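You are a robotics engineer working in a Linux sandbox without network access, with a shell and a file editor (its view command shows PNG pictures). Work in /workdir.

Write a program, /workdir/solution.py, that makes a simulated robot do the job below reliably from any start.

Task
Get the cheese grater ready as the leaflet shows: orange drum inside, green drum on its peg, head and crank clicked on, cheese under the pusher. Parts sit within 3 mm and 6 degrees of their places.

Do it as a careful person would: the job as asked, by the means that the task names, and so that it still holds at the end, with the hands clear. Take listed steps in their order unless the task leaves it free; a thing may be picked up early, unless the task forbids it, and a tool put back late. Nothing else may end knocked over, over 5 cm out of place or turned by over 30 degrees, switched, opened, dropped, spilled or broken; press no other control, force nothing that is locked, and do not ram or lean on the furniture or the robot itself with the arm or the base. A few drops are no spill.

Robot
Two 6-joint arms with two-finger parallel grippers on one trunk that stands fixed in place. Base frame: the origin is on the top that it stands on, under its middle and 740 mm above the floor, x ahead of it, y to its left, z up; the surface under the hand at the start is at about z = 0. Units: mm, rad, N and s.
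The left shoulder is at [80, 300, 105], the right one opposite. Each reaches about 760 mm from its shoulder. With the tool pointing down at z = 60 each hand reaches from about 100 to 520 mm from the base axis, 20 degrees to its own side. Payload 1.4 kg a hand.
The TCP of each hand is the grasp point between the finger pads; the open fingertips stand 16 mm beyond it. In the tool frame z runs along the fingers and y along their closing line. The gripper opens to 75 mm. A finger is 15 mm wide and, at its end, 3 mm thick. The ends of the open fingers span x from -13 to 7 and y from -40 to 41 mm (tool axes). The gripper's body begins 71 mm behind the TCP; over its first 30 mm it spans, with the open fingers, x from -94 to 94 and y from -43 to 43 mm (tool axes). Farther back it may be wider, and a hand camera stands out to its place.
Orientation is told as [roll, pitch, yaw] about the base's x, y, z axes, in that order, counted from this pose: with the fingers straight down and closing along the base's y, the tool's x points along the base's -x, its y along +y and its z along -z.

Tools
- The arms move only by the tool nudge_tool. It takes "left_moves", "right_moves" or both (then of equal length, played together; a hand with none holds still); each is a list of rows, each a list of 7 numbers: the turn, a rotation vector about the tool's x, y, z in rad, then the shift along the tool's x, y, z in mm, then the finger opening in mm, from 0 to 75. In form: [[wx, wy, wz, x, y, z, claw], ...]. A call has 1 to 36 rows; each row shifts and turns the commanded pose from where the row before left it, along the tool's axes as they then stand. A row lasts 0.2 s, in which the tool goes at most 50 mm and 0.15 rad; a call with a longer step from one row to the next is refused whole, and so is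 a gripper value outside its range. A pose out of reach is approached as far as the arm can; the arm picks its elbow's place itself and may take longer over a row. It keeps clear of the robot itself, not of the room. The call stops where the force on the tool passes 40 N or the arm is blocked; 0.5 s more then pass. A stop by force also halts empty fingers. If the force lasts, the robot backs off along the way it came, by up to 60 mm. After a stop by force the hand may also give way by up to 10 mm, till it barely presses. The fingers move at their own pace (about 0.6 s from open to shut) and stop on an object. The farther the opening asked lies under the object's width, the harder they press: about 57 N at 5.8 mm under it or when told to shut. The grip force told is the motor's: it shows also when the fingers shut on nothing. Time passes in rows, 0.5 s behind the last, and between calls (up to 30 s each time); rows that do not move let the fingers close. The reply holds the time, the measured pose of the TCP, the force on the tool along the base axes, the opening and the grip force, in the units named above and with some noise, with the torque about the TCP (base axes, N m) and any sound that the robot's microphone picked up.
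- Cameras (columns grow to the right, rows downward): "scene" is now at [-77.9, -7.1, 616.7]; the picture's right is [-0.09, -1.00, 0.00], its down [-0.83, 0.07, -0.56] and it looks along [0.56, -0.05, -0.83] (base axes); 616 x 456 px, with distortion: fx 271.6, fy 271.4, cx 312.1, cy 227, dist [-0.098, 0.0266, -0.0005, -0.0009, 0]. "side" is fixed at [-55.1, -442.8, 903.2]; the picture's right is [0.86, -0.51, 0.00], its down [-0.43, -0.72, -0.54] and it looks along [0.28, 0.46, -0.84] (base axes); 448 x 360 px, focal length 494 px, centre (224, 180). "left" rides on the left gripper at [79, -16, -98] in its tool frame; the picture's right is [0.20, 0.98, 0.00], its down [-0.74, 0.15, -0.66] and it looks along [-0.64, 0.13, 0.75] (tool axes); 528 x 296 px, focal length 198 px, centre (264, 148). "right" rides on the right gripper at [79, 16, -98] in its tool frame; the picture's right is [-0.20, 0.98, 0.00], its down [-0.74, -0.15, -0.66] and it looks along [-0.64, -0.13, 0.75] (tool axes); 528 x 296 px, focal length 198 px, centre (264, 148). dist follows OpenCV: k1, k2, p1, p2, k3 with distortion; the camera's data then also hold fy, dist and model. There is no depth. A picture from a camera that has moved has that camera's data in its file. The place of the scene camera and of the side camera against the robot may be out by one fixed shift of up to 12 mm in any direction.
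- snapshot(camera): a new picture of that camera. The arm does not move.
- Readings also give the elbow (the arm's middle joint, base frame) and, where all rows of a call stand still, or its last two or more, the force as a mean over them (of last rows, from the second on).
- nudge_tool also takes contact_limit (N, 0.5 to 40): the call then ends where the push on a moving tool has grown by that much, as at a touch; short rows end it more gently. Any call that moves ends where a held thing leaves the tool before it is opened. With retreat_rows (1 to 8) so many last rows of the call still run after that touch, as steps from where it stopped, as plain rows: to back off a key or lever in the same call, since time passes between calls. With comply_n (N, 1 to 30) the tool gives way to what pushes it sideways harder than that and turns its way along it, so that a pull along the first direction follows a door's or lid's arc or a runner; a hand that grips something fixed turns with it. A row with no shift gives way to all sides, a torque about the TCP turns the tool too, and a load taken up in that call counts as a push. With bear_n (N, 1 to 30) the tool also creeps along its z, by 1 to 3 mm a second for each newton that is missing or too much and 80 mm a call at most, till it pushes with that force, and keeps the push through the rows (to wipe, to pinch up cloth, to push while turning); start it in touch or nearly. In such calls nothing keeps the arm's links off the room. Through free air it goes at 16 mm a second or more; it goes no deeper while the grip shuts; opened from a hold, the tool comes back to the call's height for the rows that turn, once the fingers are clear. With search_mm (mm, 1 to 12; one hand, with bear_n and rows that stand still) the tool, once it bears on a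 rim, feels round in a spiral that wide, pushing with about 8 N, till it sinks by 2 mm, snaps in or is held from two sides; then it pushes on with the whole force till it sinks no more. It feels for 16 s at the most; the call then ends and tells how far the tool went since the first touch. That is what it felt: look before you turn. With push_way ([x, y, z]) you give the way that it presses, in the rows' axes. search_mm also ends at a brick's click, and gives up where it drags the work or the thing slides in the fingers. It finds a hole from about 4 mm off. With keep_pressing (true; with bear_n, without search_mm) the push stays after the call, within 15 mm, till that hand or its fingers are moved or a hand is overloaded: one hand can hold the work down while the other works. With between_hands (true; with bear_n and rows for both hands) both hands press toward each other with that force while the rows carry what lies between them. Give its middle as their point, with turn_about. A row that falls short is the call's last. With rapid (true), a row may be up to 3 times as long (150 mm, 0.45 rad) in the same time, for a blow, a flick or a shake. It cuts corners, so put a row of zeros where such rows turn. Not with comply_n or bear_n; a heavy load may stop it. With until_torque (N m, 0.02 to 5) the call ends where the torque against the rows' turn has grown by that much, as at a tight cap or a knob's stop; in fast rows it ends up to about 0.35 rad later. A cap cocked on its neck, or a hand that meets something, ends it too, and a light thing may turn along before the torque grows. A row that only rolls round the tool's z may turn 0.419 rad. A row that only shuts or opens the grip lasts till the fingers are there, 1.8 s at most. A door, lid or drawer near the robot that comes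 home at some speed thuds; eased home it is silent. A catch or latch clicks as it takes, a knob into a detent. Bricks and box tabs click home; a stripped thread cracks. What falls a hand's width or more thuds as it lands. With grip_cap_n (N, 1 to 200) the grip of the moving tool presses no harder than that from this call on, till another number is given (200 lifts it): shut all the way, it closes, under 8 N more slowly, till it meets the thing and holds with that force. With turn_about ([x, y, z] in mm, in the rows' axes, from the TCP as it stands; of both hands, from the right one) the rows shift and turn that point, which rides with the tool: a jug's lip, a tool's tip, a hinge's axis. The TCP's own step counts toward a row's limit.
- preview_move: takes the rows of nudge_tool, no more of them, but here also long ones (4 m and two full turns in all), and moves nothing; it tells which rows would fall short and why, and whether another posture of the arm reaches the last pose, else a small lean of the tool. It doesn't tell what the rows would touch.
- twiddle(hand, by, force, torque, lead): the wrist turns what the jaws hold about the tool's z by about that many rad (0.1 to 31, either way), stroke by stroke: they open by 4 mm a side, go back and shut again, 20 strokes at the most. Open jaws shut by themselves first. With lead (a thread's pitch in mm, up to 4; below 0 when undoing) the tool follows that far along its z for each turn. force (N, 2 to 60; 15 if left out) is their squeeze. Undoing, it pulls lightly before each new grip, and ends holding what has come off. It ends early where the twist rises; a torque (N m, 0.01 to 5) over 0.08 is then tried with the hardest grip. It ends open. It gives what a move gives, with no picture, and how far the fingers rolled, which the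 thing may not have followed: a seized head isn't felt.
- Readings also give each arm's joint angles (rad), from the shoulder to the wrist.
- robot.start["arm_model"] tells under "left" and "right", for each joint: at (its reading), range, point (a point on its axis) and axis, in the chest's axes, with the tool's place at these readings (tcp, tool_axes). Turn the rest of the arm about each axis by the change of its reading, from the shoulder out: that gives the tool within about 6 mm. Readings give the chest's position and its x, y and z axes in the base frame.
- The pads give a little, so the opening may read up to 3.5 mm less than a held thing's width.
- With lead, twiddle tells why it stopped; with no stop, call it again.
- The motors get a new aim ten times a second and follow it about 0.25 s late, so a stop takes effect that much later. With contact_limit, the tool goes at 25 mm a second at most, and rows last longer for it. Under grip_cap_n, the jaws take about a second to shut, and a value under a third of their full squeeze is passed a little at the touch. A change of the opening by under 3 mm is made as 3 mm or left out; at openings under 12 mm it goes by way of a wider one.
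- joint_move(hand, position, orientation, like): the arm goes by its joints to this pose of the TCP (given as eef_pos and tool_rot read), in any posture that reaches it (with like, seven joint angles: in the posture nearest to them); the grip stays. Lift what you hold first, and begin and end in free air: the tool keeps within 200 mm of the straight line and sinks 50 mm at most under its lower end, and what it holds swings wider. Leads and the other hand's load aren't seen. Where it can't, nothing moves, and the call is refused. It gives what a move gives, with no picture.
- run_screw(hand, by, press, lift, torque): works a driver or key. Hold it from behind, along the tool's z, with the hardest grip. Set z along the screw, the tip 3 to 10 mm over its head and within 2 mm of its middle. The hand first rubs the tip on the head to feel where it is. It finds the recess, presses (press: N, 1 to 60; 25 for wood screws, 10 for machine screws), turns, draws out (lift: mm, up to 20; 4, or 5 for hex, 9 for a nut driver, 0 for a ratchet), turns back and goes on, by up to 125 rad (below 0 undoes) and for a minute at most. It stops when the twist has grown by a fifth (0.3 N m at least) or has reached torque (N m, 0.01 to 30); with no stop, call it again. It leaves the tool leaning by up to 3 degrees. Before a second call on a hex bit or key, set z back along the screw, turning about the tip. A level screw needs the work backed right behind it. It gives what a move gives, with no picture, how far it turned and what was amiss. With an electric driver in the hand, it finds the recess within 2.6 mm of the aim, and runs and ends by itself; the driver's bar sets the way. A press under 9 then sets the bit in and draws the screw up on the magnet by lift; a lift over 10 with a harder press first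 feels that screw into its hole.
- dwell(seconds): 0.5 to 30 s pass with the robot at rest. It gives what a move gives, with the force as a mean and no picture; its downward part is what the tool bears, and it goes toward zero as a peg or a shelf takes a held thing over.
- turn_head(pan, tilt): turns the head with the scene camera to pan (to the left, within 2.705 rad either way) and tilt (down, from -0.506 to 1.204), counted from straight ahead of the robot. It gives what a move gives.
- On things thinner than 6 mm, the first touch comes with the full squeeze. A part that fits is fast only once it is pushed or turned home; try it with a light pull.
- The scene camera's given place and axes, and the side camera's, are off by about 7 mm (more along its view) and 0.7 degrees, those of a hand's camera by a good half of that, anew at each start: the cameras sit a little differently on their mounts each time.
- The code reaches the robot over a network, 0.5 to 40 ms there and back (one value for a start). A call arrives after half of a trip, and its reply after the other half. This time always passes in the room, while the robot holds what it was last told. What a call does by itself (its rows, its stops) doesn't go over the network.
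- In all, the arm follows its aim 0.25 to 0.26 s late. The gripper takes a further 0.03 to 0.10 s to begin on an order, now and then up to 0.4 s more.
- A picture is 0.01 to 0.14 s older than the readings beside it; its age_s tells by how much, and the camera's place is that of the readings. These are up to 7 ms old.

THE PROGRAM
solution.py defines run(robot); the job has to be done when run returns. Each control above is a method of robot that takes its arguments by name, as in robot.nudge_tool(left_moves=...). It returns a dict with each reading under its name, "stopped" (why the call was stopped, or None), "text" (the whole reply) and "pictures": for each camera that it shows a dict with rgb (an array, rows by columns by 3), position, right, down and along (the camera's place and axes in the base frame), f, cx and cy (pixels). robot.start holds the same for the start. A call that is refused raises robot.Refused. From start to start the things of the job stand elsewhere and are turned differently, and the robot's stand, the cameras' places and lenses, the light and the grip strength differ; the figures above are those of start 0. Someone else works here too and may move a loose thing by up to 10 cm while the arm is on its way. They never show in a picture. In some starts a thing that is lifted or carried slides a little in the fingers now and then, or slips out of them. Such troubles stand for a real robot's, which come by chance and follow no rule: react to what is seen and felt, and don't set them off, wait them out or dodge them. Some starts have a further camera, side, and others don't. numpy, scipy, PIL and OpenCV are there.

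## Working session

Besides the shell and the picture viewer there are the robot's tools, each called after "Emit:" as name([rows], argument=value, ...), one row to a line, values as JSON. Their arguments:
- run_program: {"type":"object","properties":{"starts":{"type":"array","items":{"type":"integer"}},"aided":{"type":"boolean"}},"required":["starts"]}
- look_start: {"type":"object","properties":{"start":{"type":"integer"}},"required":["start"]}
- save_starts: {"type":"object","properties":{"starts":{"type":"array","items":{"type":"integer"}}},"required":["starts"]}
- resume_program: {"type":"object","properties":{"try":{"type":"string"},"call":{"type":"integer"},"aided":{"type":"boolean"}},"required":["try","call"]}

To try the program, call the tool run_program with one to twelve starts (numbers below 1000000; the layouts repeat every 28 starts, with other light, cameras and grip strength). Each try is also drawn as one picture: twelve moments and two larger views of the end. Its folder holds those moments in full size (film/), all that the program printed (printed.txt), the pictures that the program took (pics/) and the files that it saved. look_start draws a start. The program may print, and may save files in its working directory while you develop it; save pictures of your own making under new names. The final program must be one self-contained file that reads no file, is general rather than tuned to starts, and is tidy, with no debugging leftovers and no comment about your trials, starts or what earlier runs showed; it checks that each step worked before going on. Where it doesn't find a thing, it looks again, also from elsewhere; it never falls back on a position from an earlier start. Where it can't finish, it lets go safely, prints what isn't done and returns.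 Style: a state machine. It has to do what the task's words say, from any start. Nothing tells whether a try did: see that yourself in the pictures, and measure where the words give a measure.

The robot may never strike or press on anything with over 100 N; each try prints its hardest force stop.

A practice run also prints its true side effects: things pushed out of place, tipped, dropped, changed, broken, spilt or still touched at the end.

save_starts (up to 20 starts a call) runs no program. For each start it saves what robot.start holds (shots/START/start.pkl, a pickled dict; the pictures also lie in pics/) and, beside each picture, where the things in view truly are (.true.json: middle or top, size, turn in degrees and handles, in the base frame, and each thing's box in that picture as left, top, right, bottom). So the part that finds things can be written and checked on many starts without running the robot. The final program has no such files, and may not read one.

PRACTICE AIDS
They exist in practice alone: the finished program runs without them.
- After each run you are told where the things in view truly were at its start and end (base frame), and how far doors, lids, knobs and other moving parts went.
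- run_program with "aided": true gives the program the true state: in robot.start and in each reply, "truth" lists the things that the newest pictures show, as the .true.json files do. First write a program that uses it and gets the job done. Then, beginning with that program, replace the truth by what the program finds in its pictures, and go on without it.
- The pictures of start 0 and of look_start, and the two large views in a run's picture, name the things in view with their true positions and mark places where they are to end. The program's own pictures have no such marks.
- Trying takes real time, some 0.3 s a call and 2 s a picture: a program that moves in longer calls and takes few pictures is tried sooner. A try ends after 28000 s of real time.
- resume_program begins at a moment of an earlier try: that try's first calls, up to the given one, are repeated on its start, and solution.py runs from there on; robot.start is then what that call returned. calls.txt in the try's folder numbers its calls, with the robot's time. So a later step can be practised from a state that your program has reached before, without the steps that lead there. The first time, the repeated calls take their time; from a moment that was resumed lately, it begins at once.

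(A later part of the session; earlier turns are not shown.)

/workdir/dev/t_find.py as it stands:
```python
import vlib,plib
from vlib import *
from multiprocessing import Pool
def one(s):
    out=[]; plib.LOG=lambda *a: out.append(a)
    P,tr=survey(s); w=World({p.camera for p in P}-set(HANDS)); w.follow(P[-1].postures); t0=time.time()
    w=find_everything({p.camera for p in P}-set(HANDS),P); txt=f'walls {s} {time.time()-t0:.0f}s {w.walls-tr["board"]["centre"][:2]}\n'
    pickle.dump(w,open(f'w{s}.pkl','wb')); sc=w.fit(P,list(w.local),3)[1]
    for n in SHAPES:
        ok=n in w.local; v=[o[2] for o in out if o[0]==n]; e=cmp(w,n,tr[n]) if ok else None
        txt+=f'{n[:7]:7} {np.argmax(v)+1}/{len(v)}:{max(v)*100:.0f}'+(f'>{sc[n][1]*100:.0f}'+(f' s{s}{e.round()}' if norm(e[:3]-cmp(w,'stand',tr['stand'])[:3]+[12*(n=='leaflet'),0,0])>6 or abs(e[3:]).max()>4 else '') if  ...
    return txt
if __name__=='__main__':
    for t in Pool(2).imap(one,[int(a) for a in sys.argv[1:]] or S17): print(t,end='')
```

```bash
cd /workdir; cat p/45_world* p/50_finding*
```

```text
# ---------------------------------------------------------------- the estimate of where everything is

# What is unknown of each arm, six numbers apiece, with their spreads: the joints' zero points, their sag under torque,
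# their play, what changes from posture to posture, and the poses of the arm's base and of its camera's mount.
ARM_ERRORS = {"zero": np.array([0.3, 0.3, 0.3, 2.6, 0.9, 2.4]) * DEG,
              "sag": np.array([0.02, 0.04, 0.04, 0.3, 0.3, 0.2]) * DEG,
              "play": np.full(6, 0.08 * DEG),
              "drift": np.array([0.08, 0.08, 0.08, 0.2, 0.2, 0.2]) * DEG,
              "base": np.array([0.25 * DEG, 0.3 * DEG, 0.1 * DEG, 10, 3.5, 2]),
              "mount": np.array([0.3 * DEG, 0.3 * DEG, 0.3 * DEG, 2.1, 2.1, 3.8])}
USUAL_ERRORS = {"sag": np.array([0, 0, 0, 0.2, 0.2, 0.2]) * DEG, "play": 0.13 * DEG, "base": (0, -0.85 * DEG, 0, 0, 0, 0)}
FIXED_CAMERA_ERRORS = np.array([0.6 * DEG, 0.6 * DEG, 0.6 * DEG, 7, 7, 9])
EDGE_BIAS, SIZE_BIAS = spread(0.25 * DEG, 0.15), 0.8
CREEP, JOLT = spread(0.1 * DEG, 0.1), spread(4 * DEG, 4)
SLIP, SLIDE = np.array([0, 1.5 * DEG, 0, 1, 0, 1]), np.array([0.6 * DEG, 0.6 * DEG, 4 * DEG, 4, 4, 1.5])
SURE_FIT, FAIR_FIT, POOR_FIT = 0.78, 0.5, 0.38

Score = namedtuple("Score", "count share")
Thing = namedtuple("Thing", "mesh pose motion")
Match = namedtuple("Match", "weight pull count clear")


class World:
    """A Kalman filter over the errors of arms and cameras and over the parts' poses, fed with edges seen in pictures.

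    A part's pose is kept against its parent: a hand, another part, or None for the table. A `motion` tells how a frame
    moves with each of the filter's numbers.
    """

    def __init__(self, fixed_cameras):
        spreads = {(hand, kind): value for hand in HANDS for kind, value in ARM_ERRORS.items()}
        spreads.update({camera: FIXED_CAMERA_ERRORS for camera in fixed_cameras}, **{name: np.zeros(6) for name in SHAPES})
        self.slots = {key: slice(6 * k, 6 * k + 6) for k, key in enumerate(spreads)}
        self.covariance = np.diag(np.concatenate(list(spreads.values())) ** 2)
        self.errors = np.zeros(len(self.covariance))
        for hand in HANDS:
            for kind, value in USUAL_ERRORS.items():
                self.errors[self.slots[hand, kind]] = value
        self.accepted = self.errors.copy()
        self.local, self.lost, self.parent, self.postures, self.walls = {}, {}, {}, {}, np.full(2, np.inf)

    def error(self, *key):
        return self.errors[self.slots[key if len(key) > 1 else key[0]]]

    def motion(self, rows):
        motion = np.zeros((len(self.errors), 6))
        for key, value in rows.items():
            motion[self.slots[key]] = value
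        return motion

    def base(self, hand):
        """What takes an arm's nominal frames to the true ones."""
        return about(BASE[hand][:3, 3], from_step(self.error(hand, "base")))

    def joint_errors(self, hand, posture):
        """How far the joints stand from their readings, and the share of each kind of error in that."""
        shares = {"zero": np.ones(6), "drift": np.ones(6), "sag": posture.torque,
                  "play": np.clip(posture.torque / 0.1 - posture.way, -1, 1)}
        return sum(share * self.error(hand, kind) for kind, share in shares.items()), shares

    def frame(self, key, postures):
        """Pose and motion of a hand's tool or of a part."""
        if key is None:
            return SAME, self.motion({})
        if key in HANDS:
            off, shares = self.joint_errors(key, postures[key])
            q = postures[key].q + off
            axes = joint_twists(key, q)
            rows = {(key, kind): share[:, None] * axes for kind, share in shares.items()}
            return self.base(key) @ forward(key, q), self.motion({(key, "base"): twists(BASE[key]), **rows})
        above, motion = self.frame(self.parent[key], postures)
        centre = SHAPES[key].mesh.centre
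        T = above @ self.local[key] @ about(centre, from_step(self.error(key)))
        return T, motion + self.motion({key: twists(T @ shift(centre))})

    def pose(self, key):
        return self.frame(key, self.postures)[0]

    def carrier(self, name):
        """The hand that carries a part, if any."""
        return self.carrier(self.parent[name]) if name in self.local else name

    def camera(self, picture):
        if picture.camera in HANDS:
            tool, motion = self.frame(picture.camera, picture.postures)
            key, mount = (picture.camera, "mount"), tool @ CAMERA[picture.camera]
        else:
            key, mount, motion = picture.camera, picture.given, 0
        return mount @ from_step(self.error(key)), motion + self.motion({key: twists(mount)})

    def family(self, name):
        """A part and all that sit on it."""
        return [name] + [each for child in self.parent if self.parent[child] == name for each in self.family(child)]

    def put(self, name, T, doubt):
        """Sets a part, with what sat on it, on the table anew, forgetting all that was known of its pose."""
        slot = self.slots[name]
        self.local.update({each: self.lost.pop(each) for each in self.family(name) if each in self.lost})
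        self.local[name], self.parent[name] = T, None
        self.errors[slot] = self.accepted[slot] = self.covariance[slot] = self.covariance[:, slot] = 0
        self.loosen(name, doubt)

    def forget(self, name):
        """Takes a part and what sits on it out of the world, noting where it was."""
        if name in self.local:
            self.attach(name, None)
            self.lost.update({each: self.local.pop(each) for each in self.family(name)})

    def loosen(self, key, doubt, axes=None):
        """Adds doubt to six of the numbers. That of a part may be given along other axes than its own."""
        ways = np.diag(doubt)
        if axes is not None:
            ways = ways @ twists(axes) @ inv(twists(self.pose(key) @ shift(SHAPES[key].mesh.centre)))
        self.covariance[self.slots[key], self.slots[key]] += ways.T @ ways

    def shake(self, name, doubt, slip):
        """Allows for a part having moved and, if it is held, having slid and swivelled between the fingers."""
        self.loosen(name, doubt)
        if self.parent[name] in HANDS:
            self.loosen(name, slip * SLIP, self.pose(self.parent[name]))

    def jolt(self, name):
        """Allows for a part having been knocked. One that lies on the table then slides along it."""
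        if self.parent[name]:
            self.shake(name, JOLT, 4)
        else:
            self.loosen(name, SLIDE, shift(apply(self.pose(name), SHAPES[name].mesh.centre)))
        if self.carrier(name):
            self.loosen((self.carrier(name), "drift"), 3 * ARM_ERRORS["drift"])

    def attach(self, name, parent):
        """Leaves a part where it is, but from now on it moves with another parent."""
        T, motion = self.frame(name, self.postures)
        above, carried = self.frame(parent, self.postures)
        slot, change = self.slots[name], np.eye(len(self.errors))
        change[slot] = ((motion - carried) @ inv(motion[slot])).T
        self.local[name], self.parent[name] = inv(above) @ T, parent
        self.errors[slot] = self.accepted[slot] = 0
        self.covariance = change @ self.covariance @ change.T

    def follow(self, postures):
        """Takes note that the arms have moved."""
        for hand, old in self.postures.items():
            slot, kept = self.slots[hand, "drift"], math.exp(-norm(postures[hand].q - old.q) / 0.4)
            self.errors[slot] = self.accepted[slot] = self.errors[slot] * kept
            self.covariance[slot] *= kept
            self.covariance[:, slot] *= kept
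            self.loosen((hand, "drift"), ARM_ERRORS["drift"] * math.sqrt(1 - kept ** 2))
            self.loosen((hand, "drift"), ARM_ERRORS["sag"] * (postures[hand].torque - old.torque) * kept)
        self.postures = postures

    def mark_robot(self, picture):
        to_camera, balls, radii = inv(self.camera(picture)[0]), [], []
        if norm(to_step(to_camera @ picture.marked_from) / spread(0.005, 2)) < 1:
            return
        picture.marked_from = inv(to_camera)
        for hand, posture in picture.postures.items():
            in_tool = PALM_BALLS[:0] if hand == picture.camera else hand_balls(hand, posture.width)
            centres, sizes = robot_balls(hand, posture.q + self.joint_errors(hand, posture)[0], in_tool)
            balls.append(apply(to_camera @ self.base(hand), centres))
            radii.append(sizes)
        tool = self.frame(picture.camera if picture.camera in HANDS else None, picture.postures)[0]
        picture.mark_robot(np.vstack([*balls, apply(to_camera, TRUNK_BALLS[:, :3])]),
                           np.concatenate([*radii, TRUNK_BALLS[:, 3]]), to_camera @ tool)

    def things(self, picture):
        things = {name: Thing(SHAPES[name].mesh, *self.frame(name, picture.postures)) for name in self.local}
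        things.update({hand: Thing(gripper_mesh(picture.postures[hand].width), *self.frame(hand, picture.postures))
                       for hand in HANDS})
        return things

    def visible_edges(self, picture, names):
        """For each named thing in view, the edge samples that nothing hides."""
        self.mark_robot(picture)
        camera, things, found = self.camera(picture)[0], self.things(picture), {}
        for name in names:
            mesh, T = things[name].mesh, inv(camera) @ things[name].pose
            if apply(T, mesh.centre)[2] < -mesh.radius:
                continue
            points, ways, faces, outline = mesh.edge_samples(inv(T)[:3, 3], (3 if mesh.radius < 200 else 6) / picture.f)
            seen = apply(T, points)
            keep = picture.shows(picture.pixels(seen), seen[:, 2] - (25 if name in HANDS else 0))
            if name in HANDS:
                keep &= outline & (points[:, 2] > -50)
            for other in things.values():
                if keep.any():
                    back = inv(other.pose) @ camera
                    keep[keep] = ~other.mesh.hides(back[:3, 3], apply(back, seen[keep]))
            if keep.sum() >= 8:
                found[name] = points[keep], ways[keep], mesh.colours[faces[keep]], outline[keep]
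        return found

    def match(self, picture, camera, name, edges, narrowing):
        """Looks for a thing's edges near where they should be: what that says of the filter's numbers."""
        points, ways, colours, outline = edges
        pose, motion = self.frame(name, picture.postures)
        middle = points.mean(0)
        motion = (motion - camera[1]) @ inv(twists(pose @ shift(middle)))
        T = inv(camera[0]) @ pose
        seen = apply(T, points)
        pixels, depth = picture.pixels(seen), np.maximum(seen[:, 2:], 10)
        normals = unit(picture.pixels(apply(T, points + 0.1 * ways)) - pixels)[:, ::-1] * (-1, 1)
        slopes = np.c_[normals, -(normals * seen[:, :2] / depth).sum(1)] * picture.f / depth @ T[:3, :3]
        slopes = np.c_[cross(points - middle, slopes), slopes]
        unsure = math.sqrt((slopes @ (motion.T @ self.covariance @ motion) * slopes).sum(1).mean() + 0.1)
        reach = max(3, round(min(3 * unsure, 30) * narrowing))
        offsets, clear = picture.find_edges(pixels, normals, colours, outline, reach)
        if name not in HANDS:
            clear *= picture.shows(pixels + normals * offsets[:, None], depth[:, 0])
        scale = reach / 4
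        weights = clear / (scale ** 2 + offsets ** 2) / 4
        weight = slopes.T @ (slopes * weights[:, None])
        ranging = np.r_[0, 0, 0, seen.mean(0) @ T[:3, :3]] * SIZE_BIAS / norm(pixels.std(0))
        bias = np.diag(EDGE_BIAS * max(1, depth.mean() / 130)) ** 2 + np.outer(ranging, ranging)
        trust = motion @ inv(np.eye(6) + weight @ bias)
        return Match(trust @ weight @ motion.T, trust @ (slopes.T @ (weights * offsets)), len(points),
                     (np.minimum(2 * clear, 1) * (abs(offsets) < 1.3)).sum())

    def fit(self, pictures, names, rounds=7, first=1.0):
        """Moves the estimate till the named things' edges lie on those in the pictures.

        Returns the weight of that evidence, and for each thing its count of edge samples and the share that was found.
        """
        for k in range(rounds):
            if k % 3 == 0:
                views = [self.visible_edges(picture, names) for picture in pictures]
            weight, pull, tally = np.zeros_like(self.covariance), 0, {name: np.zeros(2) for name in names}
            for picture, view in zip(pictures, views):
                camera = self.camera(picture)
                for name, edges in view.items():
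                    match = self.match(picture, camera, name, edges, first * (0.1 / first) ** (k / (rounds - 2)))
                    weight, pull = weight + match.weight, pull + match.pull
                    tally[name] += match.count, match.clear
            pull = pull + weight @ (self.errors - self.accepted)
            self.errors = self.accepted + self.covariance @ np.linalg.solve(np.eye(len(pull)) + weight @ self.covariance, pull)
        return weight, {name: Score(count, clear / (count + 5)) for name, (count, clear) in tally.items()}

    def accept(self, weight):
        """Keeps the last fit."""
        covariance = self.covariance @ inv(np.eye(len(weight)) + weight @ self.covariance)
        self.covariance, self.accepted = (covariance + covariance.T) / 2, self.errors.copy()

    def reject(self):
        self.errors = self.accepted.copy()

    def update(self, pictures, watched):
        """Takes in new pictures, allowing for a jolt to the watched parts; returns each thing's count and share of edges."""
        names = [*HANDS, *(name for name in self.local if name != "leaflet")]
        for name in self.local.keys() - SCENERY:
            self.shake(name, CREEP, 0.3)
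        trial = deepcopy(self)
        scores = self.fit(pictures, names)[1]
        for name in watched:
            trial.jolt(name)
        for name, score in trial.fit(pictures, names, 9)[1].items() if watched else ():
            if name in watched and score.share > scores[name].share + 0.8 / math.sqrt(score.count + 1):
                self.jolt(name)
                self.errors[self.slots[name]], scores[name] = trial.error(name), score
        self.accept(self.fit(pictures, [name for name in names if scores[name].share > POOR_FIT], 4, first=0.2)[0])
        return scores


# ---------------------------------------------------------------- finding things

CELL, CELLS, FIRST_CELL = 6.0, (28, 226, 136), np.array([-30.0, -620, 0])


def colour_volume(world, pictures, colour):
    """For each cell over the table (by z, y, x), the share of the pictures that show that colour there."""
    total = np.zeros((*CELLS, 2), np.float32)
    for picture in pictures:
        world.mark_robot(picture)
        camera = world.camera(picture)[0]
        to_camera, alike = inv(camera), picture.colour_map(colour)
        covered, explained = np.zeros((2, *alike.shape), np.uint8)
        for name in set(world.local) - {"board"}:
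            mesh, T = SHAPES[name].mesh, to_camera @ world.frame(name, picture.postures)[0]
            picture.paint(covered, mesh, T, 1)
            picture.paint(explained, mesh, T, 1, likeness(HUES[mesh.colours, :2], HUES[colour]) > 0.25)
        rays = np.dstack([*np.indices(alike.shape)[::-1], np.ones(alike.shape)]) @ (camera[:3, :3] @ inv(picture.lens)).T
        ground = camera[:2, 3] + rays[..., :2] * camera[2, 3] / np.maximum(-rays[..., 2:], 0.01)
        free = (rays[..., 2] < -0.2) & (ground < world.walls).all(-1) & (picture.robot_depth > 5e3)
        counts = np.where(covered, np.maximum(alike, 0), 1) * (free & (cv2.dilate(explained, np.ones((5, 5))) == 0))
        layers = np.dstack([alike * counts, counts])
        for k in range(CELLS[0]):
            plane = picture.lens @ (to_camera @ shift(FIRST_CELL + k * CELL * Z))[:3, [0, 1, 3]] * (CELL, CELL, 1)
            total[k] += cv2.warpPerspective(layers, plane, CELLS[:0:-1], flags=cv2.INTER_LINEAR | cv2.WARP_INVERSE_MAP)
    return total[..., 0] / (total[..., 1] + 1)


def find_walls(world, pictures):
    """The table's wood ends at the walls ahead and to the left."""
    wood = colour_volume(world, pictures, WOOD)[0]
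    ends = [np.flatnonzero(ndimage.minimum_filter1d(np.percentile(wood, 80, axis), 5) > 0.4)[-1] + 2 for axis in (0, 1)]
    world.walls = FIRST_CELL[:2] + CELL * np.array(ends)


def template(mesh, rest):
    """Points on a resting part that should show its colours and points beside it that should not, with their weights."""
    points, faces = mesh.surface_samples(4000)
    points, normals, colours = apply(rest, points), mesh.normals[faces] @ rest[:3, :3].T, mesh.colours[faces]
    outward = np.maximum((normals * (points - apply(rest, mesh.centre))).sum(1), 0)
    on = np.where(normals[:, 2] > 0.5, 4, normals[:, 2] > -0.5) * (colours != GREY)
    beside = (abs(normals[:, 2]) < 0.5) * outward * (colours != GREY)
    on, beside = (np.searchsorted(np.cumsum(w), (np.arange(n) + 0.5) / n * w.sum()) for w, n in ((on, 90), (beside, 60)))
    rarity = np.bincount(colours[on])[colours[on]] ** -0.5
    return (np.vstack([points[on] - 2 * normals[on], points[beside] + 12 * normals[beside]]), colours[np.r_[on, beside]],
            np.r_[rarity / rarity.sum(), np.full(60, -0.7 / 60)])


def distinct(shape, poses, distance, angle):
    kept = []
    for T in poses:
        if all(np.any(np.array(shape.mismatch(T, other)) > (distance, angle)) for other in kept):
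            kept.append(T)
            yield T


def likely_poses(world, pictures, name):
    """Resting poses of a part, those that go best with the colours in the pictures first."""
    shape, found = SHAPES[name], []
    pad = int(shape.mesh.radius / CELL) + 4
    volumes = {colour: np.pad(colour_volume(world, pictures, colour), ((0, 0), (pad, pad), (pad, pad)))
               for colour in set(shape.mesh.colours) - {GREY}}
    for rest in shape.rests:
        points, colours, weights = template(shape.solid, rest)
        for turned in distinct(shape, all_round(24 * math.ceil(shape.mesh.radius / 100)) @ rest, 5, 0.01):
            for height in (0,) if name in SCENERY else (0, BOARD_TOP, BOARD_TOP + PLATE_TOP):
                T = shift(0, 0, height) @ turned
                cells = (apply(T @ inv(rest), points) / CELL).round().astype(int) + (pad, pad, 0)
                score = np.zeros(CELLS[1:], np.float32)
                for (i, j, k), colour, weight in zip(cells, colours, weights):
                    if 0 <= k < CELLS[0]:
                        cv2.scaleAdd(volumes[colour][k, j:j + CELLS[1], i:i + CELLS[2]], weight, score, score)
                for _ in range(2):
                    _, best, _, place = cv2.minMaxLoc(score)
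                    found.append((best, shift(FIRST_CELL + CELL * np.r_[place, 0]) @ T))
                    cv2.circle(score, place, 10, -1, -1)
    return distinct(shape, [T for _, T in sorted(found, key=lambda item: -item[0])], 25, 0.5)


def first_doubt(name):
    return np.array([0, 0, 0.025, 5, 5, 0]) if name in SCENERY else spread(0.1, 6)


def try_poses(world, pictures, name, guesses):
    """Fits a thing at each guess till one is sure; returns the share of its edges found at the best, and that pose."""
    trials = []
    for T in guesses:
        world.put(name, T, first_doubt(name))
        counts, shares = np.transpose(list(world.fit(pictures, world.family(name), 9)[1].values()))
        trials.append((shares @ counts / (counts.sum() + 10), world.pose(name)))
        world.reject()
        if trials[-1][0] > SURE_FIT:
            break
    return max(trials, key=lambda trial: trial[0])


def locate(world, pictures, name):
    """Searches the pictures for a missing thing and sets it where it fits best, if it fits fairly anywhere."""
    guesses = [world.lost[name]] if name in world.lost else []
    if name in SEATS and SEATS[name].host in world.local:
        guesses.append(place_of(world, name))
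    guesses += islice(likely_poses(world, pictures, name), 4 + 2 * len(SHAPES[name].rests))
    share, T = try_poses(world, pictures, name, guesses)
    if share < SURE_FIT:
        turned = distinct(SHAPES[name], T @ about(SHAPES[name].mesh.centre, all_round(4)), 5, 0.1)
        share, T = max((share, T), try_poses(world, pictures, name, turned), key=lambda trial: trial[0])
    world.put(name, T, first_doubt(name))
    if share < FAIR_FIT:
        world.forget(name)
    return name in world.local


def locate_in_hand(world, pictures, name):
    """Searches the pictures for a held part that has slid down or swivelled between the fingers."""
    hand = world.parent[name]
    tool, T = world.pose(hand), world.pose(name)
    down = tool[:3, 1] * tool[2, 1] - Z
    guesses = [shift(down * drop) @ tool @ turn("y", angle) @ inv(tool) @ T for angle in (0, 0.3, -0.3) for drop in range(0, 41, 10)]
    share, T = try_poses(deepcopy(world), pictures, name, guesses)
    if share > FAIR_FIT:
        world.put(name, T, first_doubt(name))
        world.attach(name, hand)


def find_everything(fixed_cameras, pictures):
    """First sight of the table. With each thing that is found, the errors of arms and cameras are worked out afresh."""
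    world = World(fixed_cameras)
    world.follow(pictures[-1].postures)
    for hand in HANDS:
        world.accept(world.fit([picture for picture in pictures if picture.camera == hand][:3], [hand])[0])
    sketch = deepcopy(world)
    for name in SHAPES:
        if name == "leaflet":
            find_walls(sketch, pictures)
            world.walls = sketch.walls
        if locate(sketch, pictures, name):
            world.put(name, sketch.pose(name), 2 * first_doubt(name))
            early = len(world.local) < 4
            weight = world.fit(pictures, list(world.local), 12 if early else 3, first=1 if early else 0.1)[0]
            sketch = deepcopy(world)
            sketch.accept(weight)
    return sketch
```

```bash
cd /workdir; cat dev/reach.py dev/why.py dev/find.sh dev/tail.py
```

```text
"""reach.py parts N: where can a part not be gripped, with the grater built up to its step"""
from top import *
rng=np.random.default_rng(1); ims=[]
for name in [n for n in SEATS if n[:3] in sys.argv[1]]:
    w=load(1); order=list(SEATS)
    for n in order[order.index(name):]: w.local.pop(n); w.parent[n]=None
    im=top(w,name); sh=SHAPES[name]; bad=tot=0
    while tot<int(sys.argv[2]):
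        x,y=rng.uniform((110,-560),(500,480)); B=w.pose('board'); on=(abs(apply(inv(B),(x,y,0)))[:2]<(360,140)).all()
        k=rng.integers(len(sh.rests)) if rng.random()<.5 else 0
        T=shift(x,y,12*on)@turn('z',rng.uniform(0,7))@sh.rests[k]
        w.local.pop(name,None); sp=Space(w,'left').but(board=None)
        if abs(apply(inv(w.pose('stand')),(x,y,0)))[:2].max()<85: T=shift(0,0,18.5)@T; lim=-2
        else: lim=0
        P=apply(T,sh.points)
        if sp.gaps(P+(0,0,2),0).min()<lim or ARM_FOOT.distance(BASE['left'],P*np.c_[np.ones(48),np.sign(P[:,1]),np.ones(48)]).min()<-8: continue
        w.put(name,T,spread(.01,1)); tot+=1
        if os.environ.get('FULL'):
            try: c=plan_move(w,name,[]).cost
            except NoWay: c=np.inf
        else: c=min(grip_costs(Space(w,h,PARKED*MIRROR[OTHER[h]]),name,T[None])[0].min() for h in HANDS)
        bad+=c==np.inf; p=(int((560-y)/2),int((640-x)/2))
        if c==np.inf: cv2.putText(im,str(k),(p[0]-4,p[1]+4),0,.45,(255,0,255),2)
        else: cv2.circle(im,p,1,(0,90,0),-1)
    ims.append(im); print(name,bad/tot,flush=True)
mont(ims,2,sys.argv[3] if len(sys.argv)>3 else 'v.png')
from top import *
def why(w,name,seated=False,n=8):
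    sh=SHAPES[name]; T=place_of(w,name) if seated else w.pose(name); rows=[]
    for h in HANDS:
        sp=Space(w,h,PARKED*MIRROR[OTHER[h]]); c,_=grip_costs(sp,name,T[None],seated=seated)
        for k,g in enumerate(sh.grips):
            for tw in sh.twins:
                t=T@tw@g.pose
                if t[2,2]>.2: continue
                q=sp.joints(np.array([t,t@BACK,shift(0,0,LIFT)@t])); jr=joint_room(q)
                cl=sp.clearance(q,g.opening,('board',name))
                rows.append((min(jr.min()*100,cl.min()),h,k,t[:3,2],jr,cl,c[0,k]))
    for r in sorted(rows,key=lambda r:-r[0])[:n]: print(*r[1:])
if __name__=='__main__': why(load(sys.argv[1]),sys.argv[2])
OMP_NUM_THREADS=1 python3 t_find.py $@ > t.out; for n in walls stand board leaflet head green orange cheese cup crank pusher; do echo $n $(grep ^$n t.out | cut -c7- | tr -s ' ' | tr '\n' '|'); done


# ---- dev only
np.set_printoptions(precision=1,suppress=True,linewidth=200)
TN={'grater stand':'stand','catch cup':'cup','coarse drum':'orange drum','fine drum':'green drum','cheddar cube':'cheese','food pusher':'pusher','grater head':'head','grater crank':'crank','short beech board':'board','cheese grater leaflet':'leaflet'}
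NT={v:k for k,v in TN.items()}
def fmt(v): return '('+' '.join(f'{x:.1f}' for x in np.ravel(v))+')'
MOST_TROUBLES=6
def run(robot):
    import builtins,sys
    global print
    F=open('trace.txt','w'); rec=Recorder(robot); snaps=[]; t0=time.process_time()
    def log(*a): builtins.print(*a,file=F,flush=True)
    def print(*a):
        log('!!',*a)
        if 'ROBOT' not in str(a[0]): builtins.print(*a)
    def versus(w,n):
        t=rec.truth.get(NT[n]); s=''
        if n not in w.local: return ' unknown'
        T=w.pose(n); c=apply(T,SHAPES[n].mesh.centre)
        if n in SEATS and SEATS[n].host in w.local:
            a,o=standing_out(w,n); ang=SHAPES[n].mismatch(T,place_of(w,n))[1]/DEG
            if norm(a)<25 and o<150:
                s+=f' aside{fmt(a)} out {o:.1f} ang {ang:.1f}'
                h=rec.truth.get(NT[SEATS[n].host])
                if t and h:
                    H=shift(h['centre'])@turn('z',h['yaw']*DEG)@shift(-SHAPES[SEATS[n].host].mesh.centre)
                    s+=' TRUE'+fmt(t['centre']-apply(H@SEATS[n].pose,SHAPES[n].mesh.centre))
        if t:
            per={'board':180,'pusher':180,'cheese':90}.get(n,360)
            dy=0 if SHAPES[n].round else (heading(T)/DEG-t['yaw']+per/2)%per-per/2
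            tilt=angle_between(T[:3,2],Z)/DEG if n!='cheese' else math.acos(min(1,abs(T[2,:3]).max()))/DEG
            s+=f' err{fmt(c-t["centre"])} dyaw {dy:.1f} tilt {tilt:.1f}/{t["tilt"]:.0f}'
        return s
    def snap(tag,pictures):
        snaps.append((tag,len(rec.log)-1,pickle.dumps({**vars(job.world),'postures':{h:tuple(p) for h,p in job.world.postures.items()}}),
                      [(p.camera,p.index,{h:tuple(v) for h,v in p.postures.items()}) for p in pictures]))
    pi=Picture.__init__
    def pinit(self,*a): pi(self,*a); self.index=len(rec.log)-1
    Picture.__init__=pinit
    up=World.update
    def update(self,pictures,watched):
        snap('before '+','.join(watched),pictures); sc=up(self,pictures,watched); snap('after',pictures)
        low=' '.join(f'{n}:{s.share:.2f}/{s.count:.0f}' for n,s in sc.items() if n not in watched and s.count>25 and s.share<.4)
        for k,n in enumerate(watched): log(f'  [{len(rec.log)-1}] {n} {sc[n].share:.2f}/{sc[n].count:.0f}'+versus(self,n)+(' LOW '+low if low and not k else ''))
        return sc
    World.update=update
    fe=find_everything
    def fe2(f,p):
        job.worker.world=w=fe(f,p); snap('after',p)
        for n in SHAPES: log('  found',n,versus(w,n))
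        log('  walls',w.walls)
        return w
    globals()['find_everything']=fe2
    def wrapm(cls,name,pre):
        f=getattr(cls,name)
        def g(self,*a,**k):
            pre(self,*a,**k); return f(self,*a,**k)
        g.__name__=name; setattr(cls,name,g)
    def state(name):
        def pre(self):
            m=self.move
            log(f'{name.upper()} [{len(rec.log)-1}] t={rec.clock:.0f} cpu={time.process_time()-t0:.0f}'+(f' {m.name} {m.hand} seated={m.seated} cost {m.cost:.1f} w{m.grip.width:.0f} at{fmt(m.grip.pose[:3,3])} z{fmt((m.source@m.grip.pose)[:3,2])}->{fmt((m.target@m.grip.pose)[:3,2])} {fmt(m.source[:3,3])}->{fmt(m.target[:3,3])}' if name=='take' else ''))
        wrapm(Job,name,pre)
    for n,f in list(vars(Job).items()):
        if callable(f) and f.__code__.co_argcount==1 and n not in ('run','todo'): state(n)
    wrapm(Worker,'push',lambda s,m,f,b: log(f'    push {f:.1f}') if f else 0)
    wrapm(Worker,'line_up',lambda s,m: log('    line up'))
    sd=Body.send
    def send(self,rows,**o):
        try: sd(self,rows,**o)
        finally:
            r=rec.log[-1][2]
            for h in rows:
                if norm(self.arms[h].force_now)>2 and self.arms[h].force_now[2]<5: log('      ft',h,r.get(h+'_ft_force'),r.get(h+'_ft_torque'),'want',fmt(-self.arms[h].force_now))
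    Body.send=send
    events=[]; depth=[0]
    def ev(name):
        f=getattr(World,name)
        def g(self,*a):
            if not depth[0] and name!='update' and snaps and self is job.world: events.append((len(snaps),name,({h:tuple(p) for h,p in a[0].items()},) if name=='follow' else a))
            depth[0]+=1
            try: return f(self,*a)
            finally: depth[0]-=1
        setattr(World,name,g)
    for n in ('follow','attach','loosen','shake','update','put','forget'): ev(n)
    trims=[]
    wrapm(Observer,'trim',lambda s,h: trims.append((len(rec.log)-1,h,sys._getframe(2).f_code.co_name,*[getattr(s.arms[h],k).copy() for k in ('goal','q','way','aim','trim')],s.arms[h].load(s.arms[h].q),own_weight_torques(h,s.arms[h].q))))
    sc_=Body.set_claw
    def set_claw(self,hand,opening,*a,**k):
        sc_(self,hand,opening,*a,**k); log(f'  [{len(rec.log)-1}] claw {hand} {opening:.0f} -> {self.arms[hand].width} force {rec.log[-1][2].get(hand+"_finger_force")}')
    Body.set_claw=set_claw
    try:
        job=Job(rec); job.run()
    except Exception: log(traceback.format_exc()); print(traceback.format_exc()[-200:])
    finally:
        for n in SEATS: log('  END',n,versus(job.world,n))
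        builtins.print(f'calls {len(rec.log)} clock {rec.clock:.0f} cpu {time.process_time()-t0:.0f}')
        pickle.dump((rec.log,snaps),open('log.pkl','wb')); pickle.dump(events,open('events.pkl','wb')); pickle.dump(trims,open('trims.pkl','wb'))
```

```bash
cd /workdir/dev; cat ed.py top.py fw.py; ls /tmp/fw1.pkl; cat layouts.py | head -30; grep -n "moved\|!!" ../runs/025_*/trace.txt ../runs/02[23]_*/trace.txt | cut -c1-150
```

```text
import glob,os
os.chdir('/workdir')
def sub(f,a,b):
    f=f if '/' in f else glob.glob(f'p/{f}*')[0]
    s=open(f).read(); assert a in s,(f,a); open(f,'w').write(s.replace(a,b))
def between(f,a,b,new):
    f=f if '/' in f else glob.glob(f'p/{f}*')[0]
    s=open(f).read(); i=s.index(a); j=s.index(b,i+1) if b else len(s); open(f,'w').write(s[:i]+new+s[j:])
"""top view of a world"""
from fake import *
def load(s):
    W=World([]); vars(W).update(pickle.load(open(f'/tmp/fw{s}.pkl','rb'))); W.postures={h:Posture(*v) for h,v in W.postures.items()}; return W
def top(w,text='',marks=()):
    k=.5; im=np.full((330,600,3),235,np.uint8); P=lambda p:np.int32(np.c_[(560-p[...,1].ravel())*k,(640-p[...,0].ravel())*k])
    col={'stand':(200,60,60),'green drum':(0,160,0),'orange drum':(255,140,0),'head':(130,0,0),'cheese':(230,200,0),'cup':(150,150,160),'crank':(200,0,200),'pusher':(90,90,255),'board':(220,200,160),'leaflet':(190,190,190)}
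    for n in sorted(w.local,key=lambda n:(n!='board',n!='stand')):
        m=SHAPES[n].mesh
        for t in apply(w.pose(n),m.vertices)[m.faces]: cv2.fillConvexPoly(im,P(t),col[n])
    for h in HANDS: cv2.fillConvexPoly(im,P(apply(BASE[h],rectangle(72,200,0))),(0,0,0))
    for m in marks: cv2.circle(im,tuple(P(np.array(m[:3]))[0]),int(m[3]*k) if len(m)>3 else 2,(0,0,0),1)
    cv2.line(im,tuple(P(np.array([0,w.walls[1]]))[0]),tuple(P(np.array([700,w.walls[1]]))[0]),(0,0,0),2)
    cv2.putText(im,text,(5,15),0,.5,(0,0,0)); return im
if __name__=='__main__': mont([top(load(s),s) for s in sys.argv[1:]],2,'/workdir/dev/v.png')
"""fw.py RUN START [idx]: put a run's world into /tmp/fwSTART.pkl for top.py / why.py"""
import pickle,sys
log,snaps=pickle.load(open(f'/workdir/runs/{int(sys.argv[1]):03d}_start{sys.argv[2]}/log.pkl','rb'))
i=int(sys.argv[3]) if len(sys.argv)>3 else 1e9
open(f'/tmp/fw{sys.argv[2]}.pkl','wb').write([s for s in snaps if s[1]<=i][-1][2])
/tmp/fw1.pkl
import json,glob,pickle
from collections import defaultdict
T=defaultdict(list)
for s in range(28):
    th={}
    for f in glob.glob(f'shots/{s}/pics/*.true.json'):
        for t in json.load(open(f))['things']: th[t['name']]=t
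    for n,t in th.items(): T[n].append((s,t))
for n,l in T.items():
    print(n)
    for s,t in l: print('  ',s,t['centre'],t['size'],t['yaw'],t['tilt'],t['foot_top_z'],{k:v for k,v in t.items() if k not in('name','centre','size','yaw','tilt','foot_top_z','box')} or '')
../runs/025_start1/trace.txt:137:!!   [200] ROBOT None ['heard: snap']
../runs/025_start1/trace.txt:259:!!   [358] ROBOT None ['heard: snap']
../runs/025_start1/trace.txt:272:!! choose: no way to grip and place the cheese
../runs/025_start1/trace.txt:284:!! choose: no way to grip and place the cheese
../runs/025_start1/trace.txt:296:!! choose: no way to grip and place the cheese
../runs/025_start1/trace.txt:308:!! choose: no way to grip and place the cheese
../runs/025_start1/trace.txt:320:!! choose: no way to grip and place the cheese
../runs/025_start1/trace.txt:332:!! choose: no way to grip and place the cheese
../runs/025_start1/trace.txt:336:!! Not done: cheese, pusher
../runs/025_start10/trace.txt:132:!!   [191] ROBOT None ['heard: snap']
../runs/025_start10/trace.txt:245:!!   [342] ROBOT None ['heard: snap']
../runs/025_start10/trace.txt:320:!! The grater is ready.
../runs/025_start11/trace.txt:14:!! survey: not found: cheese
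../runs/025_start11/trace.txt:171:!!   [272] ROBOT None ['heard: snap']
../runs/025_start11/trace.txt:277:!!   [415] ROBOT None ['heard: snap']
../runs/025_start11/trace.txt:358:!! The grater is ready.
../runs/025_start12/trace.txt:149:!!   [216] ROBOT None ['heard: snap']
../runs/025_start12/trace.txt:253:!!   [349] ROBOT None ['heard: snap']
../runs/025_start12/trace.txt:337:!! The grater is ready.
../runs/025_start13/trace.txt:169:!!   [234] ROBOT None ['heard: snap']
../runs/025_start13/trace.txt:275:!!   [376] ROBOT None ['heard: snap']
../runs/025_start13/trace.txt:405:!! The grater is ready.
../runs/025_start14/trace.txt:43:!! release: the stand is not where it was
../runs/025_start14/trace.txt:154:!!   [246] ROBOT None ['heard: snap']
../runs/025_start14/trace.txt:257:!!   [388] ROBOT None ['heard: snap']
../runs/025_start14/trace.txt:327:!! The grater is ready.
../runs/025_start15/trace.txt:46:!! take: the cup is not where it was
../runs/025_start15/trace.txt:201:!!   [300] ROBOT None ['heard: snap']
../runs/025_start15/trace.txt:322:!!   [455] ROBOT None ['heard: snap']
../runs/025_start15/trace.txt:459:!! The grater is ready.
../runs/025_start16/trace.txt:143:!!   [212] ROBOT None ['heard: snap']
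../runs/025_start16/trace.txt:293:!! fit: the crank does not go home
../runs/025_start16/trace.txt:379:!!   [527] ROBOT None ['heard: snap']
../runs/025_start16/trace.txt:396:!! take: the cheese is not where it was
../runs/025_start16/trace.txt:487:!! The grater is ready.
../runs/025_start18/trace.txt:18:!! take: the cup is not where it was
../runs/025_start18/trace.txt:163:!!   [255] ROBOT None ['heard: snap']
../runs/025_start18/trace.txt:295:!!   [420] ROBOT None ['heard: snap']
../runs/025_start18/trace.txt:375:!! The grater is ready.
../runs/025_start4/trace.txt:149:!!   [219] ROBOT None ['heard: snap']
../runs/025_start4/trace.txt:209:!! take: the crank is not where it was
../runs/025_start4/trace.txt:272:!!   [396] ROBOT None ['heard: snap']
../runs/025_start4/trace.txt:358:!! The grater is ready.
../runs/025_start6/trace.txt:165:!!   [237] ROBOT None ['heard: snap']
../runs/025_start6/trace.txt:321:!!   [432] ROBOT None ['heard: snap']
../runs/025_start6/trace.txt:351:!!   [467] ROBOT stopped in row 7 (right hand): the held thing left the tool; the commanded pose is now the measured 
../runs/025_start6/trace.txt:352:!! fit: stopped in row 7 (right hand): the held thing left the tool; the commanded pose is now the measured one
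../runs/025_start6/trace.txt:429:!! The grater is ready.
../runs/025_start7/trace.txt:49:!! set_aside: a pose is out of the right arm's reach
../runs/025_start7/trace.txt:182:!!   [283] ROBOT None ['heard: snap']
../runs/025_start7/trace.txt:307:!!   [449] ROBOT None ['heard: snap']
../runs/025_start7/trace.txt:382:!! The grater is ready.
../runs/022_start0/trace.txt:131:!!   [192] ROBOT None ['heard: snap']
../runs/022_start0/trace.txt:286:!!   [396] ROBOT None ['heard: snap']
../runs/022_start0/trace.txt:362:!! The grater is ready.
../runs/022_start17/trace.txt:111:!!   [160] ROBOT None ['heard: snap']
../runs/022_start17/trace.txt:126:!! take: the orange drum is not where it was
../runs/022_start17/trace.txt:174:!!   [254] ROBOT stopped in row 7 (left hand): the held thing left the tool; the commanded pose is now the measured 
../runs/022_start17/trace.txt:175:!! fit: stopped in row 7 (left hand): the held thing left the tool; the commanded pose is now the measured one
../runs/022_start17/trace.txt:188:!! Traceback (most recent call last):
../runs/022_start20/trace.txt:78:!!   [124] ROBOT None ["left hand out of reach, approached as far as the arm can: row 4 (row 4: the arm would meet th
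../runs/022_start20/trace.txt:80:!!   [126] ROBOT None ["left hand out of reach, approached as far as the arm can: row 1 (row 1: the arm would meet th
../runs/022_start20/trace.txt:82:!!   [128] ROBOT None ["left hand out of reach, approached as far as the arm can: row 1 (row 1: the arm would meet th
../runs/022_start20/trace.txt:84:!!   [130] ROBOT None ["left hand out of reach, approached as far as the arm can: row 1 (row 1: the arm would meet th
../runs/022_start20/trace.txt:85:!! take: the fingers do not get round the head
../runs/022_start20/trace.txt:87:!!   [131] ROBOT None ["left hand out of reach, approached as far as the arm can: row 1 (row 1: the arm would meet th
../runs/022_start20/trace.txt:88:!!   [132] ROBOT None ["left hand out of reach, approached as far as the arm can: row 1 (row 1: the arm would meet th
../runs/022_start20/trace.txt:91:!!   [135] ROBOT None ["left hand out of reach, approached as far as the arm can: row 1 (row 1: the arm would meet th
../runs/022_start20/trace.txt:101:!! Traceback (most recent call last):
../runs/022_start5/trace.txt:158:!!   [220] ROBOT None ['heard: snap']
../runs/022_start5/trace.txt:190:!! fit: no free way for the left arm
../runs/022_start5/trace.txt:192:!!   [268] ROBOT None ['left hand out of reach, approached as far as the arm can: row 4 (row 4: the arm would meet th
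../runs/022_start5/trace.txt:194:!!   [269] ROBOT None ['left hand out of reach, approached as far as the arm can: row 1 (row 1: the arm would meet th
../runs/022_start5/trace.txt:222:!!   [311] ROBOT stopped in row 6 (left hand): the held thing left the tool; the commanded pose is now the measured o
../runs/022_start5/trace.txt:223:!! take: stopped in row 6 (left hand): the held thing left the tool; the commanded pose is now the measured one
../runs/022_start5/trace.txt:236:!! Traceback (most recent call last):
../runs/022_start8/trace.txt:21:!!   [41] ROBOT stopped in row 28 (right hand): the held thing left the tool; the commanded pose is now the measured o
../runs/022_start8/trace.txt:22:!! set_aside: stopped in row 28 (right hand): the held thing left the tool; the commanded pose is now the measured one
../runs/022_start8/trace.txt:35:!! Traceback (most recent call last):
../runs/022_start9/trace.txt:118:!!   [174] ROBOT None ['heard: snap']
../runs/022_start9/trace.txt:216:!!   [296] ROBOT None ['heard: snap']
../runs/022_start9/trace.txt:233:!! take: the cheese is not where it was
../runs/022_start9/trace.txt:246:!! Traceback (most recent call last):
../runs/023_start17/trace.txt:114:!!   [168] ROBOT None ['heard: snap']
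../runs/023_start17/trace.txt:224:!!   [316] ROBOT None ['heard: snap']
../runs/023_start17/trace.txt:302:!! The grater is ready.
../runs/023_start2/trace.txt:147:!!   [217] ROBOT None ['heard: snap']
../runs/023_start2/trace.txt:251:!!   [355] ROBOT None ['heard: snap']
../runs/023_start2/trace.txt:368:!! The grater is ready.
../runs/023_start20/trace.txt:34:!! take: the cup is not where it was
../runs/023_start20/trace.txt:166:!!   [262] ROBOT None ['heard: snap']
../runs/023_start20/trace.txt:293:!!   [428] ROBOT None ['heard: snap']
../runs/023_start20/trace.txt:357:!! The grater is ready.
../runs/023_start5/trace.txt:149:!!   [219] ROBOT None ['heard: snap']
../runs/023_start5/trace.txt:288:!!   [407] ROBOT None ['heard: snap']
../runs/023_start5/trace.txt:371:!! The grater is ready.
../runs/023_start8/trace.txt:168:!!   [245] ROBOT stopped in row 35 (right hand): the arm was blocked; the commanded pose is now the measured one ['he
../runs/023_start8/trace.txt:170:!! fit: stopped in row 35 (right hand): the arm was blocked; the commanded pose is now the measured one
../runs/023_start8/trace.txt:326:!!   [438] ROBOT None ['heard: snap']
../runs/023_start8/trace.txt:405:!! The grater is ready.
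../runs/023_start9/trace.txt:119:!!   [176] ROBOT None ['heard: snap']
../runs/023_start9/trace.txt:330:!!   [438] ROBOT None ['heard: snap']
../runs/023_start9/trace.txt:347:!! take: the cheese is not where it was
../runs/023_start9/trace.txt:394:!!   [545] ROBOT None ["left hand out of reach, approached as far as the arm can: row 4 (row 4: the arm would meet th
../runs/023_start9/trace.txt:432:!! The grater is ready.
```

```bash
cd /workdir/dev; cat t_find.py | head -40; ls ../runs | grep 017; time ./find.sh 2>&1 | cut -c1-900
```

```text
import vlib,plib
from vlib import *
from multiprocessing import Pool
def one(s):
    out=[]; plib.LOG=lambda *a: out.append(a)
    P,tr=survey(s); w=World({p.camera for p in P}-set(HANDS)); w.follow(P[-1].postures); t0=time.time()
    w=find_everything({p.camera for p in P}-set(HANDS),P); txt=f'walls {s} {time.time()-t0:.0f}s {w.walls-tr["board"]["centre"][:2]}\n'
    pickle.dump(w,open(f'w{s}.pkl','wb')); sc=w.fit(P,list(w.local),3)[1]
    for n in SHAPES:
        ok=n in w.local; v=[o[2] for o in out if o[0]==n]; e=cmp(w,n,tr[n]) if ok else None
        txt+=f'{n[:7]:7} {np.argmax(v)+1}/{len(v)}:{max(v)*100:.0f}'+(f'>{sc[n][1]*100:.0f}'+(f' s{s}{e.round()}' if norm(e[:3]-cmp(w,'stand',tr['stand'])[:3]+[12*(n=='leaflet'),0,0])>6 or abs(e[3:]).max()>4 else '') if ok else f' s{s}NONE')+'\n'
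    return txt
if __name__=='__main__':
    for t in Pool(2).imap(one,[int(a) for a in sys.argv[1:]] or S17): print(t,end='')
017_start0
017_start1
017_start12
017_start14
017_start16
017_start2
017_start20
017_start24
017_start4
017_start7
017_start8
017_start9
bash: line 204: ./find.sh: Permission denied
real	0m0.002s
user	0m0.002s
sys	0m0.000s
```

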